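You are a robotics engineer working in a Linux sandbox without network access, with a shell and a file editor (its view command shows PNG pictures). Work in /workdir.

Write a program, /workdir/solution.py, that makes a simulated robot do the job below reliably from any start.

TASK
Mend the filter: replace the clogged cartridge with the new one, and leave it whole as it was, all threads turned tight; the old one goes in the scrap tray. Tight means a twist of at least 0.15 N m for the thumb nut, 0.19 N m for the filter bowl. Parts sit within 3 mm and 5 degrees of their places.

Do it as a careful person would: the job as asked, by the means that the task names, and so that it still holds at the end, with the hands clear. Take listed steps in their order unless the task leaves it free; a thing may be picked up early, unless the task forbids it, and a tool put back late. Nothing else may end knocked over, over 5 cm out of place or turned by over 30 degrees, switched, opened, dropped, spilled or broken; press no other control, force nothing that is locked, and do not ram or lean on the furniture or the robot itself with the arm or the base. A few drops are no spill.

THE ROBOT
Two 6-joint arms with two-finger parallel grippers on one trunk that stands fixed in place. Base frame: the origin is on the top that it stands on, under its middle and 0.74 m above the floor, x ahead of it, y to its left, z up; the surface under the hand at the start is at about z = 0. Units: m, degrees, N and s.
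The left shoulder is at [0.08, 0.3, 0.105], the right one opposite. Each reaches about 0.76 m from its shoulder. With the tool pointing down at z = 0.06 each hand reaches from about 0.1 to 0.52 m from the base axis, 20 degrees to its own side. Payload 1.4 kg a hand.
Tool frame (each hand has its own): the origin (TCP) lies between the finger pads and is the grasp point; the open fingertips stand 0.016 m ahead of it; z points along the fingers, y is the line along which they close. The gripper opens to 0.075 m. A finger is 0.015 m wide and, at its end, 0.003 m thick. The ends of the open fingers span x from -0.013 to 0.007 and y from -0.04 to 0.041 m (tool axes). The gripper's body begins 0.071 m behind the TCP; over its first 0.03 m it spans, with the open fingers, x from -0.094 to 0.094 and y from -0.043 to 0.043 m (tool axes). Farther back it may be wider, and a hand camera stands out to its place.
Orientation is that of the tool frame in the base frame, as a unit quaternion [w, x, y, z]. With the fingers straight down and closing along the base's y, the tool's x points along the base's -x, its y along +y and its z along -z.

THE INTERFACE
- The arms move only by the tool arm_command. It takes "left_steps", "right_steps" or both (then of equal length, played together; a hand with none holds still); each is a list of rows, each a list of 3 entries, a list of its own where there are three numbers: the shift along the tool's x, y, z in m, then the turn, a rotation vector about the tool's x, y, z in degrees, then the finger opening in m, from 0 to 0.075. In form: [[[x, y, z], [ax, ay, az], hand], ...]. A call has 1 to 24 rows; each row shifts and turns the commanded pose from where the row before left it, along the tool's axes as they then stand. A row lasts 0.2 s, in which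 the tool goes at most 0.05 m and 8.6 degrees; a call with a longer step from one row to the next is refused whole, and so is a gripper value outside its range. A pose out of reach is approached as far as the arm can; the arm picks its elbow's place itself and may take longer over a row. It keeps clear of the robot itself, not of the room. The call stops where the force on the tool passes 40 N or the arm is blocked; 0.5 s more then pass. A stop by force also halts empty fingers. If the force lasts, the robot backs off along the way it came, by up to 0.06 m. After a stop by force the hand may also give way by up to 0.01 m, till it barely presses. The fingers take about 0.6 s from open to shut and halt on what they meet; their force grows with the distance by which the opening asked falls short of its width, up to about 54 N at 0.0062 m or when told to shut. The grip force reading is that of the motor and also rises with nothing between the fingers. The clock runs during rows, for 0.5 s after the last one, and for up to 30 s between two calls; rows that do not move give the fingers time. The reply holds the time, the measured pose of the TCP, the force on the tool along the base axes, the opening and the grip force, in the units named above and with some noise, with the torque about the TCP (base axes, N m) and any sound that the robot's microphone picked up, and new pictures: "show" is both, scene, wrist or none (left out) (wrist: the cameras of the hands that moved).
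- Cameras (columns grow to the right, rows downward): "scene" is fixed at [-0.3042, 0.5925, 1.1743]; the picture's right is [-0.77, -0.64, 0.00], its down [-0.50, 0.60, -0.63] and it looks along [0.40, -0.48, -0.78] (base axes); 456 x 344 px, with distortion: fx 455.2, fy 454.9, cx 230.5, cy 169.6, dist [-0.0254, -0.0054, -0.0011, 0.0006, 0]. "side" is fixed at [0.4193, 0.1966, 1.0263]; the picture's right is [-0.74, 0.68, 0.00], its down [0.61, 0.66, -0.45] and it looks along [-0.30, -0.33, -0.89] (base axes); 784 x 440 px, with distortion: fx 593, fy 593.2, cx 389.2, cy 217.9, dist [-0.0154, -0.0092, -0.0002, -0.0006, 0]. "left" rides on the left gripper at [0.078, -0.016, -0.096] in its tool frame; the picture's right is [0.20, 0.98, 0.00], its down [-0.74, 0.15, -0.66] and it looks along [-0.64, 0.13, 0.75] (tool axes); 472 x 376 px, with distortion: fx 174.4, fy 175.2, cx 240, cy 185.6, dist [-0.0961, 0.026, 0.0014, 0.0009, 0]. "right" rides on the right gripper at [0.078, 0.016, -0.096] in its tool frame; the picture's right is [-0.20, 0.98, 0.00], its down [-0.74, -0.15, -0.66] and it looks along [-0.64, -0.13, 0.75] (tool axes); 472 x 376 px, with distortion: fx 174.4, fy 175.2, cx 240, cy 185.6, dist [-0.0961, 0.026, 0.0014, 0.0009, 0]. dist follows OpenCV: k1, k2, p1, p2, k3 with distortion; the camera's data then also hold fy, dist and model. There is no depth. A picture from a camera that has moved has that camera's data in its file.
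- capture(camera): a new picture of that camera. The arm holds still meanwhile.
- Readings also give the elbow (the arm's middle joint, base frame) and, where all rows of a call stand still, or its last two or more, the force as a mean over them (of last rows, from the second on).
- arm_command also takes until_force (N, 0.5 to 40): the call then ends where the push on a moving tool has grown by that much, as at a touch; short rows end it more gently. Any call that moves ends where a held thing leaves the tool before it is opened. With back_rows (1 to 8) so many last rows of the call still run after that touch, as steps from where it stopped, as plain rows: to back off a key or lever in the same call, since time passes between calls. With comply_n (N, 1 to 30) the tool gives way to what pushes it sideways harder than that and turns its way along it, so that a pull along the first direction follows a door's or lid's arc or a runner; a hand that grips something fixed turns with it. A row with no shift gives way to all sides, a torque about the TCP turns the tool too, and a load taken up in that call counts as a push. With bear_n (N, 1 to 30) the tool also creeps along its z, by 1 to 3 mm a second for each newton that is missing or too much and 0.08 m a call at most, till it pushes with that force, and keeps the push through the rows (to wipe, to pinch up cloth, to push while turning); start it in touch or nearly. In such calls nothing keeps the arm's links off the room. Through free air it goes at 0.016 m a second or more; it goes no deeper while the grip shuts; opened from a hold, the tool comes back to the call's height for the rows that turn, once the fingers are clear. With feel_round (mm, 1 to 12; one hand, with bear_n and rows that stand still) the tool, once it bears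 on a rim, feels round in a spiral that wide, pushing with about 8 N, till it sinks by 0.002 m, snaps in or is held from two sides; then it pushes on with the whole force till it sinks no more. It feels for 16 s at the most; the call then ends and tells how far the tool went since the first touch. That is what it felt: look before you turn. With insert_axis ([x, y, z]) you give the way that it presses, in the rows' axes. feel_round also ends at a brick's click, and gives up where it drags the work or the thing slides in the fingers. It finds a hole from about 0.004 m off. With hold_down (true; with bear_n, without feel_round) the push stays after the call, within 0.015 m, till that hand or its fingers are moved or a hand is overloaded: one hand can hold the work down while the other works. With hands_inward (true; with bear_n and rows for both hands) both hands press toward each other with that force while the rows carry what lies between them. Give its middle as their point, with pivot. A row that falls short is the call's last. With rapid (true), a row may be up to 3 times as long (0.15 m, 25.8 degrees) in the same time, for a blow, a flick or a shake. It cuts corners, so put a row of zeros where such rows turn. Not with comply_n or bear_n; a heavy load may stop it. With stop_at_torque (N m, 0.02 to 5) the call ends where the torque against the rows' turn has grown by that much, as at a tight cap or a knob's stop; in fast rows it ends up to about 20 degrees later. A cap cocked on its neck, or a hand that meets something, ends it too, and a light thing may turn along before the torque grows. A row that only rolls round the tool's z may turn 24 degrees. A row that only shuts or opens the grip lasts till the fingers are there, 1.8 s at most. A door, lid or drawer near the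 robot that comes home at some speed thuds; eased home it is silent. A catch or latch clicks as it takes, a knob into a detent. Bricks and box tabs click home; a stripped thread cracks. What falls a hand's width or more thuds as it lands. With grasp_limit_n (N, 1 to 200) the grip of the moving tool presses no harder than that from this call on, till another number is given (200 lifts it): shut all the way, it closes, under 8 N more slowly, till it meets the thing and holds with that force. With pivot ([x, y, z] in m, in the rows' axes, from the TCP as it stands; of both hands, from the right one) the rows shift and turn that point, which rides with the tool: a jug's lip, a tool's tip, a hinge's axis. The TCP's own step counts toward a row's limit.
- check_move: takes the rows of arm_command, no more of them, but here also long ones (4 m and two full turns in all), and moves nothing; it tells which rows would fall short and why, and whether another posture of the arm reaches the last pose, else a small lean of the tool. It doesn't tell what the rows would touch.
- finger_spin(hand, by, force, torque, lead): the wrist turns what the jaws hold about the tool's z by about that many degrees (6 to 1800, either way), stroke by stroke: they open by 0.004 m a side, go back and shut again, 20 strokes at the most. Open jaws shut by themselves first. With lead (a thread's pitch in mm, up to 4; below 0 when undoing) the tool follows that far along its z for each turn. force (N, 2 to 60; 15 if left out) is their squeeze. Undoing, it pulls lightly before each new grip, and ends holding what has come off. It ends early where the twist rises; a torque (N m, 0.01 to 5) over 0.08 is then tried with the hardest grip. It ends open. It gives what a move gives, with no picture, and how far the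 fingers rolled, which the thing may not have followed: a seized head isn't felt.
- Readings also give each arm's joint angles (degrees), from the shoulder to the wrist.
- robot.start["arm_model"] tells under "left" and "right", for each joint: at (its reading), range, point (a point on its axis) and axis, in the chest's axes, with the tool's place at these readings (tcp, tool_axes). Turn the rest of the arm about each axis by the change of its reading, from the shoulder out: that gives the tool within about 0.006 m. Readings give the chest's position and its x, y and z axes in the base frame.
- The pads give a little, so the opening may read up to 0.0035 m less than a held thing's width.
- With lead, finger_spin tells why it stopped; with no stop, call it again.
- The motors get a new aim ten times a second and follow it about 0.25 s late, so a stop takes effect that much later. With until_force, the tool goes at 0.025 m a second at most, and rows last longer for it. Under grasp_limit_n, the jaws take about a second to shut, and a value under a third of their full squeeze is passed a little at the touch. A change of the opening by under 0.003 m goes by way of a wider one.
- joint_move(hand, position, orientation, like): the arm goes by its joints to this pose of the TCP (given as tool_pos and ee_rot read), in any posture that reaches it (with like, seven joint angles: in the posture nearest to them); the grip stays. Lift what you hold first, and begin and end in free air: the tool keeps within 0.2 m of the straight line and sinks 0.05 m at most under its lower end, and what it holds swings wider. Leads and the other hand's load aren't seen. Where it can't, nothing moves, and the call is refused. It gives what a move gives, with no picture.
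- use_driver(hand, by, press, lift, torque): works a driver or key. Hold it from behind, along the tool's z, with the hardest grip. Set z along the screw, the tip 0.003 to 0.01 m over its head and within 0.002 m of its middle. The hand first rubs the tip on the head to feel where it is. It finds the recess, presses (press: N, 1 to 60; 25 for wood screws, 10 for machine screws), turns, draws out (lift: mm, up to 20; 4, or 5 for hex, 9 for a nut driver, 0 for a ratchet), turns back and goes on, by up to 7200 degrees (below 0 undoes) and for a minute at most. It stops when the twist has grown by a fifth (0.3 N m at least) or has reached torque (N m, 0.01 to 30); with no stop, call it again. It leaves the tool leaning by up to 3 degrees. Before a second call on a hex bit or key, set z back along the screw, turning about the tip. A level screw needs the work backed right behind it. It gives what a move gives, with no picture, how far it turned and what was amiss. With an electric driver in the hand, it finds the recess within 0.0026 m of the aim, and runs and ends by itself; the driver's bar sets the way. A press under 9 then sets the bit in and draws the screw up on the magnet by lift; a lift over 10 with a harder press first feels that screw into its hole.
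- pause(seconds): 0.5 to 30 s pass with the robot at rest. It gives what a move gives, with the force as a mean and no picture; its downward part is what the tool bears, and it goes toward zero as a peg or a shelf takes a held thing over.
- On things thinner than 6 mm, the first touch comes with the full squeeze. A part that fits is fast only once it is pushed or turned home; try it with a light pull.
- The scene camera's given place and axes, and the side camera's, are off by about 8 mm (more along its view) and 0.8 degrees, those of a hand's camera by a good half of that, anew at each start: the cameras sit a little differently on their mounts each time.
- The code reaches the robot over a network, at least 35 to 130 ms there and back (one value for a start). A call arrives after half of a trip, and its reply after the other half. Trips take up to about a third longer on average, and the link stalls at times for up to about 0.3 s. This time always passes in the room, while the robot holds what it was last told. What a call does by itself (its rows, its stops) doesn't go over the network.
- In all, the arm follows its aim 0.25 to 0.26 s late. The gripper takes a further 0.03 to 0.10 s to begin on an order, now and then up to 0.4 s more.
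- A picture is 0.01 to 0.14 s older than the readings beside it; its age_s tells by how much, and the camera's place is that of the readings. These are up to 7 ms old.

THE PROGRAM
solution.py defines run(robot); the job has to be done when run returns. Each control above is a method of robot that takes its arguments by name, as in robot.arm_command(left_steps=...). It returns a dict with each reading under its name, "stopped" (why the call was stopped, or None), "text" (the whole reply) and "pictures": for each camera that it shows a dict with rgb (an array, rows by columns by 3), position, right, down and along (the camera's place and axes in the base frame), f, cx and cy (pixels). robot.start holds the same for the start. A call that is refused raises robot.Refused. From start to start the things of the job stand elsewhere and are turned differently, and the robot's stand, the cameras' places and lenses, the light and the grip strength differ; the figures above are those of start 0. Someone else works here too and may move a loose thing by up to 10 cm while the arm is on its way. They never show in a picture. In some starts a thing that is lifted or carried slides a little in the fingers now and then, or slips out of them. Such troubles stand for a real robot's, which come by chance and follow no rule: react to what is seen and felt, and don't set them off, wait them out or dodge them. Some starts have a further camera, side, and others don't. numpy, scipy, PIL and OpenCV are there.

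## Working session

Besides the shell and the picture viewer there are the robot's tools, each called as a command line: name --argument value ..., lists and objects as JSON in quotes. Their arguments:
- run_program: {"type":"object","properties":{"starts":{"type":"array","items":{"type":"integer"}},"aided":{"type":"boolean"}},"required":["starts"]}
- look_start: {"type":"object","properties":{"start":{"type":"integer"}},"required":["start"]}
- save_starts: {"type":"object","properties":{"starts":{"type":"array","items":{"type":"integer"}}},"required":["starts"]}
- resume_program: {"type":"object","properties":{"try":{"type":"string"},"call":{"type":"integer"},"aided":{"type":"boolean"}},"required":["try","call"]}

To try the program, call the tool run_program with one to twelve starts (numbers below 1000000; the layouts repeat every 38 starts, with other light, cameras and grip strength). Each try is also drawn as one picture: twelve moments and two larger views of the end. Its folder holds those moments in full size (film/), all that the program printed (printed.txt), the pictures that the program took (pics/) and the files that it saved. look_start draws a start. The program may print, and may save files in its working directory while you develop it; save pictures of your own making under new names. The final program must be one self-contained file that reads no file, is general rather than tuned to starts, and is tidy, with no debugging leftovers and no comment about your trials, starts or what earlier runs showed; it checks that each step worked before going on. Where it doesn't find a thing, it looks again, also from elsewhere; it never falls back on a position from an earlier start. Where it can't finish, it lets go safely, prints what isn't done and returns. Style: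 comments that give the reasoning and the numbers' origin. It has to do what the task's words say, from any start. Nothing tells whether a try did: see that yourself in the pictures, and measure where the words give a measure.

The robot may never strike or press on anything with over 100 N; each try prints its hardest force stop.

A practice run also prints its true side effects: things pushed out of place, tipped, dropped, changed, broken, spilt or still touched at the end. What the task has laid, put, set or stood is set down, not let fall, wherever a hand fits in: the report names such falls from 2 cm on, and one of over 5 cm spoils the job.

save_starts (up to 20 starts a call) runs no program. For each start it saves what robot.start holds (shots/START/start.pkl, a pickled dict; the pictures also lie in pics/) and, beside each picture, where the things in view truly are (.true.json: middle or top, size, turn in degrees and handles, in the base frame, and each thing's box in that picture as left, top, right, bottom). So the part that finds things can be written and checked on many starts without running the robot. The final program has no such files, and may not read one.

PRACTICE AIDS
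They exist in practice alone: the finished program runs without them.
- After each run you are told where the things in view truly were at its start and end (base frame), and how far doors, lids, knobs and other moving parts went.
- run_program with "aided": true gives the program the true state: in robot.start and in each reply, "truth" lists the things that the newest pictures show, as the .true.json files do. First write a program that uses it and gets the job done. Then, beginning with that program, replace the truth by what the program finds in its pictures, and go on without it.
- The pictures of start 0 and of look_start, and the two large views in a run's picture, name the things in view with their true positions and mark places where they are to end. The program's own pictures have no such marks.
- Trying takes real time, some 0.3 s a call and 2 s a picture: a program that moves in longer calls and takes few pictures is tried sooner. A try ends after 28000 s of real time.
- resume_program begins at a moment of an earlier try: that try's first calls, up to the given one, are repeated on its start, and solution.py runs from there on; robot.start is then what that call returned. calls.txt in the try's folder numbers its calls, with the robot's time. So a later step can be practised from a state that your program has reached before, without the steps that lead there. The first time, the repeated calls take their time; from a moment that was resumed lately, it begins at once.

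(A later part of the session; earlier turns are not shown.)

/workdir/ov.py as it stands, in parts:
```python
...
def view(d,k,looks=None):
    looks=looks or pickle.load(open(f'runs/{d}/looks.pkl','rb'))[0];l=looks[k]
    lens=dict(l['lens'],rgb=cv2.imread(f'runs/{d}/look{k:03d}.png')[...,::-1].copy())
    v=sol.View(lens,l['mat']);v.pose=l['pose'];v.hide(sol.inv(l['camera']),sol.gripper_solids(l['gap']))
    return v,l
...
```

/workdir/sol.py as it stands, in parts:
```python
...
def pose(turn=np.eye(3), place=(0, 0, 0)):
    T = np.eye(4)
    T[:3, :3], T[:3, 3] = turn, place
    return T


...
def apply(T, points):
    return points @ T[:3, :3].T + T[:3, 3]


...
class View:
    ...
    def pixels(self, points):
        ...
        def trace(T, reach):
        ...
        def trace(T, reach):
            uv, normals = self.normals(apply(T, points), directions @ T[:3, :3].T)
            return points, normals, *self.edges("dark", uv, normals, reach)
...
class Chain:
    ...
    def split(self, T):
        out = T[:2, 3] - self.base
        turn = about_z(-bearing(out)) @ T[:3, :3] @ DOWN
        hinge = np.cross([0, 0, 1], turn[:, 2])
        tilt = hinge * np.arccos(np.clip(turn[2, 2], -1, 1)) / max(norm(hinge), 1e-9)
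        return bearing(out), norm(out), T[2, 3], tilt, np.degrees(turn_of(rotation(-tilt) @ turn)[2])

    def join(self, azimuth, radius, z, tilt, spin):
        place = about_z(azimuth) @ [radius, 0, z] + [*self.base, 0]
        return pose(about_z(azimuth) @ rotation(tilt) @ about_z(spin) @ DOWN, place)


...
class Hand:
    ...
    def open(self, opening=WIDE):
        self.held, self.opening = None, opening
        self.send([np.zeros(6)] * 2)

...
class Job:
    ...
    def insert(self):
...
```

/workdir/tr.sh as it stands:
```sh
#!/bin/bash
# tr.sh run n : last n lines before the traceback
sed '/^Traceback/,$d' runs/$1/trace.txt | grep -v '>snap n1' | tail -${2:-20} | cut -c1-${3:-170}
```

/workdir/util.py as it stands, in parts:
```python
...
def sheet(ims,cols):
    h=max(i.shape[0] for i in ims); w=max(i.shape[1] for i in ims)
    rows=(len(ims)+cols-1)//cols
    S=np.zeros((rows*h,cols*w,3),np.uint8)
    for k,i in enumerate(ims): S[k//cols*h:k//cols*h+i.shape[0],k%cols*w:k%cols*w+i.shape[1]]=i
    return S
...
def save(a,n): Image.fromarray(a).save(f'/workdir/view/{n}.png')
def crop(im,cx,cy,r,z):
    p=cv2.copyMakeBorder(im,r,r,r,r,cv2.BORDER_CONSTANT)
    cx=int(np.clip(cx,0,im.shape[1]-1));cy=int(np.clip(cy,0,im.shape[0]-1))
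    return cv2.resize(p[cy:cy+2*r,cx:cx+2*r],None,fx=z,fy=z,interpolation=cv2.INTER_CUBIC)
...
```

```bash
cd /workdir && cat runs/023_start5/printed.txt | cut -c1-420 | head -20; cat solution.py | head -50; ./tr.sh 022_start2 8 200;  ./tr.sh 022_start5 8 200
```

```text
{'stopped': None, 'text': 'right hand would fall short: row 1, 2 (row 1: joint 4 at its end (1 is at the shoulder); short by 0.112 m and 88.0 degrees; no clear posture reaches the last pose from here)', 'right hand would fall short': 'row 1, 2 (row 1: joint 4 at its end (1 is at the shoulder); short by 0.112 m and 88.0 degrees; no clear posture reaches the last pose from here)', 'pictures': {}}
{'stopped': None, 'text': 'every row is in reach', 'every row is in reach': '', 'pictures': {}}
[[-148.  173.]
 [ -88.  118.]
 [   2.  175.]
 [ -88.   88.]
 [   2.  178.]
 [-118.  118.]]
cpu 3 clock 10 looks 0
import sys;sys.path.insert(0,'/workdir')
import sol,rec,numpy as np,time
from sol import *
def main(j):
    h=j.fitter;p=h.point()*[1,1,0]
    j.robot.pause(seconds=3);j.look(h)
    try:
        for z in (0.12,0.10,0.08,0.065,0.05,0.04,0.03,0.02,0.01):
            h.go(h.over(p+[0,0,z],0),0.01);j.look(h)
    except Mishap as e:
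        sol.say(h.reply['text'][:400]);h.held=None
        j.look(h);j.robot.pause(seconds=2);j.look(h)
def run(robot): rec.wrap(sol,robot,main,resume=('022_start9',5))
362.4 r insert>pick>go n1 p [-121.3 -126.3   53.2] sp60 lag [ 1.4 -0.5 52.1] -0.4 F [0 0 0] tz 0.01 op 58.1 0  
363.3 r insert>pick>settle n1 p [-121.4 -126.2   53.2] sp60 lag [ 1.3 -0.4 52.1] -0.4 F [0 0 1] tz -0.00 op 58.1 0  
364.1 r insert>pick>settle n1 p [-121.4 -126.2   53.2] sp60 lag [ 1.3 -0.4 52.1] -0.4 F [ 0 -1  0] tz 0.00 op 58.1 0  
365.0 r insert>pick>settle n1 p [-121.4 -126.3   53.2] sp60 lag [ 1.3 -0.5 52.1] -0.4 F [0 1 1] tz 0.03 op 58.1 0  
365.8 r insert>pick>settle n1 p [-121.4 -126.3   53.2] sp60 lag [ 1.3 -0.5 52.1] -0.4 F [0 0 1] tz 0.01 op 58.1 0  
366.7 r insert>pick>settle n1 p [-121.4 -126.3   53.1] sp60 lag [ 1.3 -0.5 52. ] -0.4 F [0 0 1] tz -0.05 op 58.1 0  
367.6 r insert>pick>settle n1 p [-121.4 -126.3   53.1] sp60 lag [ 1.3 -0.5 52. ] -0.4 F [0 1 0] tz 0.02 op 58.1 0  
372.1 r insert>pick>shut n2 p [-120.9 -125.5   52.9] sp60 lag [ 1.8  0.2 51.8] -0.5 F [ 0 -2  0] tz 0.01 op 0.0 26  
   SIGHT new cartridge [-147.6  -71.1   -0. ] ['1.00', '0.23', '0.85', '0.24']
563.4 l insert>pick>open n2 p [  0.6 191.3 191.7] sp-16 lag [ 77.9  13.1 -13.5] -7.1 F [1 0 1] tz 0.01 op 74.8 0  
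565.1 l insert>pick>travel>go n5 p [ 83.5 220.4 137.8] sp-21 lag [76.9 34.9 -2.7] -7.3 F [-1  0  1] tz -0.00 op 74.8 0  
566.9 l insert>pick>travel>go n6 p [-41.2 163.5 123.1] sp28 lag [ 85.7  13.2 -18.1] -7.2 F [ 1 -3  1] tz -0.10 op 74.8 0  
569.6 l insert>pick>travel>go n9 p [-28.2 -53.8 105. ] sp82 lag [118.   16.4 -36.8] -6.7 F [ 0 10 -4] tz -0.06 op 74.8 0  
   LOOK 47 fixed fi:0.82/337 p [-28.  -54.5 104.6]  
      truth new [-148.  -71.    0.] y113 t0.0 nut [154. -20.   0.] y99 t0.0 bowl [ 107. -149.    0.] y-106 t0.0 old [ 55. 238.   4.] y-50 t0.0
   SIGHT new cartridge None ['0.13', '0.16', '0.08']
```

```bash
cd /workdir && cat runs/0*/trace.txt | grep -a " op " | sed -E 's/.* op [-0-9.]+ -?[0-9]+ //' | sed -E 's/[0-9.]+/N/g' | sort | uniq -c | sort -rn | head -20 | cut -c1-330; ./tr.sh 022_start9 6 260
```

```text
   4974  
      9 stopped in row N (left hand): the torque grew by the amount asked; the commanded pose is now the measured one 
      5 stopped in row N (right hand): the torque grew by the amount asked; the commanded pose is now the measured one 
      1 stopped in row N (right hand): the held thing left the tool; the commanded pose is now the measured one ['heard: thud']
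      1 stopped in row N (left hand): the force on the tool passed its limit at N N (the readings are from after the stop); the commanded pose is now the measured one ['stops so far: N, the hardest at N N']
      1 N r survey>snap nN p [ N -N  N] spN lag [ N  N -N] [-N   N  N] qN N F [-N -N  N] tz -N op N N  
      1 N r survey>snap nN p [ N  -N  N] sp-N lag [ N  N -N] [N N N] qN N F [ N  N -N ] tz -N op N N  
      1 N r survey>retire>rise>go nN p [ N -N  N] sp-N lag [ N  N  -N] [-N  N -N] qN N F [-N  N -N] tz -N op N N  
      1 N r survey>retire>rise>go nN p [ N -N  N ] sp-N lag [-N   N -N] [-N  N -N] qN N F [-N -N -N] tz -N op N N  
      1 N r survey>retire>open nN p [ N -N  N] sp-N lag [N  N N ] [-N  N  N] qN N F [-N  N -N] tz -N op N N  
      1 N r survey>retire>open nN p [ N -N   N] sp-N lag [N  N N ] [ N   N  -N] qN N F [-N  N  N] tz N op N N  
      1 N r survey>retire>go nN p [ N -N  N] spN lag [-N -N -N] [ N -N  N ] qN N F [N N N] tz -N op N N  
      1 N r survey>retire>go nN p [ N -N  N] spN lag [ N -N -N] [ N -N   N] qN N F [N N  N] tz -N op N N  
      1 N r survey>retire>go nN p [ N -N  N] sp-N lag [ N -N -N ] [-N  -N  N] qN N F [ N -N  N ] tz -N op N N  
      1 N r survey>retire>go nN p [ N -N  N] sp-N lag [ N  N -N ] [N N N] qN N F [ N -N -N] tz N op N N  
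      1 N r survey>look>snap nN p [ -N -N  N] spN lag [-N -N -N] [ N   N  -N] qN N F [-N -N -N] tz N op N N  
      1 N r survey>look>snap nN p [ -N -N  N] sp-N lag [ N  N  -N] [ N  -N -N] qN N F [-N   N -N] tz N op N N  
      1 N r survey>go nN p [ N -N  N] spN lag [ N  N -N] [-N   N  N] qN N F [-N -N  N] tz N op N N  
      1 N r survey>go nN p [ N  -N  N] sp-N lag [ N  N -N ] [N N N] qN N F [ N -N -N] tz N op N N  
      1 N r survey>go nN p [ -N -N  N] spN lag [-N -N -N] [ N   N  -N] qN N F [-N  N  N ] tz N op N N  
108.9 r remove>park>travel>go n7 p [ -96.2 -134.6  142.2] sp49 lag [-0.5  1.1  2.2] 0.3 F [1 2 2] tz 0.04 op 51.2 35  
110.5 r remove>park>travel>go n5 p [-149.9 -109.3  142. ] sp0 lag [ 1.5 -0.8  2. ] 0.2 F [1 3 3] tz 0.07 op 51.2 36  
111.5 r remove>park>travel>go n2 p [-137.9  -70.3  141.4] sp0 lag [ 1.6 -0.7  1.4] 0.3 F [-1 -3 -4] tz 0.02 op 51.2 35  
   LOOK 5 fixed fi:0.82/115 fe:0.89/97 fe:0.89/97 fe:0.89/96 fe:0.54/93 fe:0.46/92 p [-140.1  -72.9  144.3] held [ 2.6 -0.4 51.8 -2.5]
      truth new [  61. -176.    0.] y-61 t0.0 nut [ 0.  0. 96.] y-90 t0.0 bowl [-140.  -74.  138.] y-54 t6.0 old [ 0.  0. 52.] y-90 t0.0
114.9 r remove>park>set_down>go n9 p [-140.   -68.6   35.7] sp-0 lag [0. 0. 0.] -0.0 F [2 4 0] tz 0.05 op 15.7 0 stopped in row 9 (right hand): the held thing left the tool; the commanded pose is now the measured one ['heard: thud']
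```

```bash
cd /workdir && cat > q7.py <<'E'
import sys,pickle,numpy as np,cv2
sys.path.insert(0,'.');import sol,ov,util
from sol import *
N={'b':'filter bowl','n':'thumb nut','c':'cartridge','o':'clogged cartridge'}
ims=[]
for a in sys.argv[1:]:
    d,k,n=a.split(':');v,l=ov.view(d,int(k))
    t=[t for t in l['truth'] if t['name']==N[n]][0]
    c=np.array(t['centre'])-l['F0']+[*l['state'][:2],0]
    u=v.pixels(apply(inv(v.pose),c));r=int((0.055 if n=='b' else .035)*175/norm(c-v.pose[:3,3]))+10
    im=util.crop(v.lens['rgb'],u[0],u[1],r,1);im=cv2.resize(im,(260,260),interpolation=cv2.INTER_CUBIC)
    ims.append(np.uint8(np.clip(im*1.5,0,255)))
util.save(util.sheet(ims,5),'ov')
E
grep -a "LOOK" runs/022_start1/trace.txt | sed -n 12,30p | cut -c1-100; python q7.py 022_start1:13:o 022_start1:15:o 022_start1:16:o 022_start1:0:c 022_start1:20:c 022_start1:21:c 022_start1:23:c 022_start1:27:n 022_start1:28:n 022_start1:11:n
```

```text
   LOOK 11 fixed fi:0.74/467 fe:1.00/29 fe:1.00/29 fe:1.00/29 fe:0.03/34 fe:0.17/42 p [-121.6 -105.2
   LOOK 12 fixed fi:0.89/302 p [  2.3  -1.2 139.6]  
   LOOK 13 fixed fi:0.89/303 p [  2.4  -1.2 139.6]  
   LOOK 14 fixed fi:0.88/335 p [ 0.6  0.3 91.5]  
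   LOOK 15 fixed fi:0.89/239 fe:1.00/50 fe:0.70/53 fe:0.41/56 fe:0.39/59 fe:0.33/61 p [  2.5 189.8 1
   LOOK 16 fixed fi:0.70/259 fi:0.70/259 fe:1.00/51 fe:0.98/50 fe:0.45/52 fe:0.35/58 fe:0.32/62 p [ 
   LOOK 17 fixed fi:0.93/167 p [123.7  48.9 172.6]  
   LOOK 18 fixed fi:0.87/264 p [117.   56.9  64.1]  
   LOOK 19 fixed fi:0.91/169 p [119.4  55.1 171.2]  
   LOOK 20 fixed fi:0.81/206 p [ 99.3 135.3 170.4]  
   LOOK 21 fixed fi:0.74/318 p [ 98.6 136.9  62.4]  
   LOOK 22 fixed fi:0.61/461 fi:0.66/461 fi:0.63/462 fi:0.66/459 fi:0.63/462 fi:0.61/462 p [ 98.1 13
   LOOK 23 fixed fi:0.74/425 fe:0.76/51 fe:0.78/50 fe:0.21/53 fe:0.17/61 fe:0.22/61 p [ 97.  140.2  
   LOOK 24 fixed fi:0.88/305 fe:0.82/51 fe:0.84/50 fe:0.29/55 fe:0.24/58 fe:0.12/61 p [  0.   -0.1 1
   LOOK 25 fixed fi:0.88/332 p [-0.3 -0.5 92.7]  
   LOOK 26 fixed fi:0.83/311 p [-118.8 -103.7  141.5]  
   LOOK 27 fixed fi:0.76/468 p [-118.5 -105.6   25.7]  
   LOOK 28 fixed fi:0.70/476 fi:0.70/475 fi:0.70/475 fi:0.70/474 fi:0.70/475 p [-119.7 -104.7    3.7
   LOOK 29 fixed fi:0.75/465 fe:1.00/30 fe:1.00/29 fe:1.00/29 fe:0.04/36 fe:0.07/42 p [-120.9 -107.5
```

View /workdir/view/ov.png

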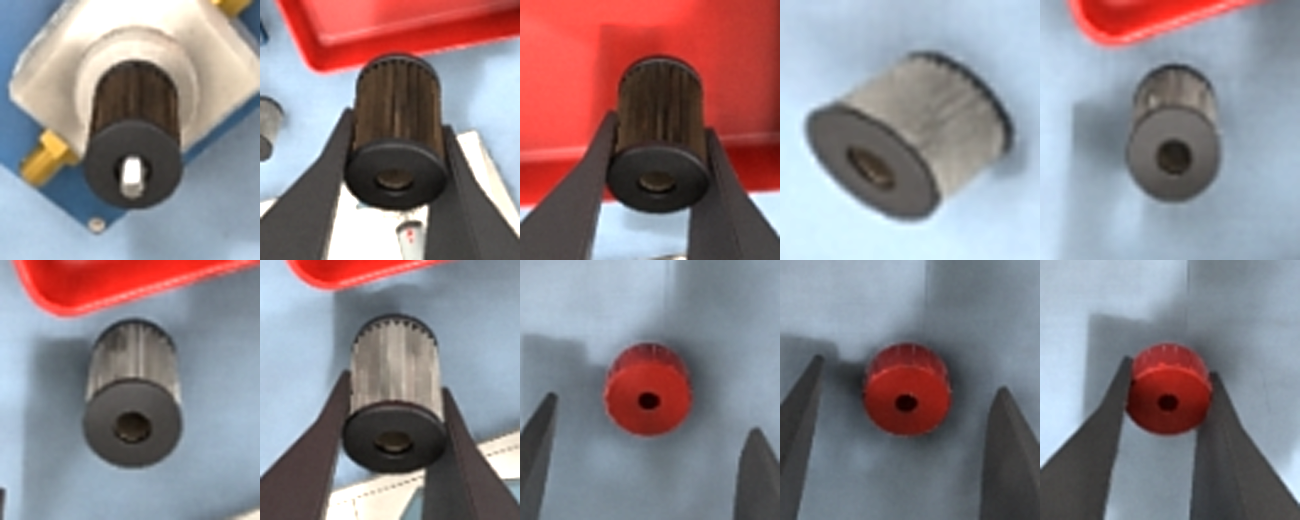

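```bash
cd /workdir && cat > q9.py <<'E'
import re,glob,sys,numpy as np
for f in sorted(glob.glob('runs/%s_*/trace.txt'%sys.argv[1]))[:int(sys.argv[2])]:
    cur=[];name=''
    for l in open(f):
        m=re.match(r'[\d.]+ \w (\S+) n\d+ p \[(.*?)\] sp\S+ lag \[(.*?)\]',l)
        if not m: continue
        z=float(m[2].split()[2]);lag=float(m[3].split()[2])
        if 'touch>' in m[1]:
            if m[1].endswith('go') and cur: print(f[9:17],name,' '.join(cur));cur=[]
            cur.append('%.0f/%.0f'%(z,lag));name=m[1].split('>')[-3][:5]
        elif cur: print(f[9:17],name,' '.join(cur));cur=[]
E
python q9.py 022 6
```

```text
start1/t gauge 113/0 111/0 110/2 107/1 106/3 104/3 100/2
start1/t gauge 115/2 114/4 110/2 108/2 106/3 106/5 106/7 106/9 105/11 105/13
start1/t find_ 115/2 114/4 112/4 110/4 107/4 104/4 101/3
start1/t find_ 102/-0 102/2 101/4 97/2 95/3 92/2 89/2
start1/t gauge 112/-1 110/-1 109/0 107/0 105/0 104/2 104/4 104/6
start1/t find_ 114/1 114/3 112/3 109/2 106/2 105/3 103/3 101/3
start1/t gauge 59/0 59/2 56/2 56/3 56/5 56/8 56/10 55/12
start1/t find_ 60/1 59/2 58/3 56/3 54/4 51/3 50/4 48/5
start10/ gauge 114/1 110/-0 109/1 108/2 107/4 107/7 107/9
start10/ find_ 115/2 115/4 112/4 110/4 106/3 103/2 101/3
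start10/ find_ 103/1 102/3 100/3 98/4 95/3 92/3 90/4
start10/ gauge 112/-1 110/-0 108/-0 107/0 105/0 104/2 104/4 104/6
start10/ find_ 112/-1 111/0 110/1 108/2 105/1 104/2 101/1 101/3
start10/ gauge 59/-0 57/0 57/2 57/4 57/6 56/8 56/10 56/12
start10/ find_ 60/1 59/2 58/3 55/3 53/3 51/3 50/4 48/4
start3/t gauge 115/2 112/1 111/2 108/1 106/2 106/3 106/5 106/7
start3/t find_ 112/-1 112/1 112/3 109/2 106/1 104/2 102/2 100/2
start3/t find_ 102/0 102/2 100/2 97/2 95/2 94/2 91/2 89/2
start3/t gauge 112/-1 110/-0 108/0 105/-0 105/2 104/4 104/6
start3/t find_ 114/1 113/2 111/2 108/3 108/5 104/3 103/5
start3/t gauge 57/-2 57/0 56/3 56/5 56/7 56/10 56/12
start3/t find_ 57/-2 56/-0 54/-0 52/0 49/-0 49/2 48/5
start36/ gauge 114/0 110/-0 108/-0 106/1 106/3 106/6 106/8
start36/ find_ 113/-0 112/1 110/2 106/1 104/1 101/1 99/1
start36/ find_ 100/-2 100/1 98/1 95/0 93/1 90/1 88/0
start36/ gauge 113/-0 111/0 109/0 106/-0 105/1 104/2 104/4 104/6
start36/ find_ 113/-0 112/2 110/1 108/2 107/2 106/4 106/6 104/6
```

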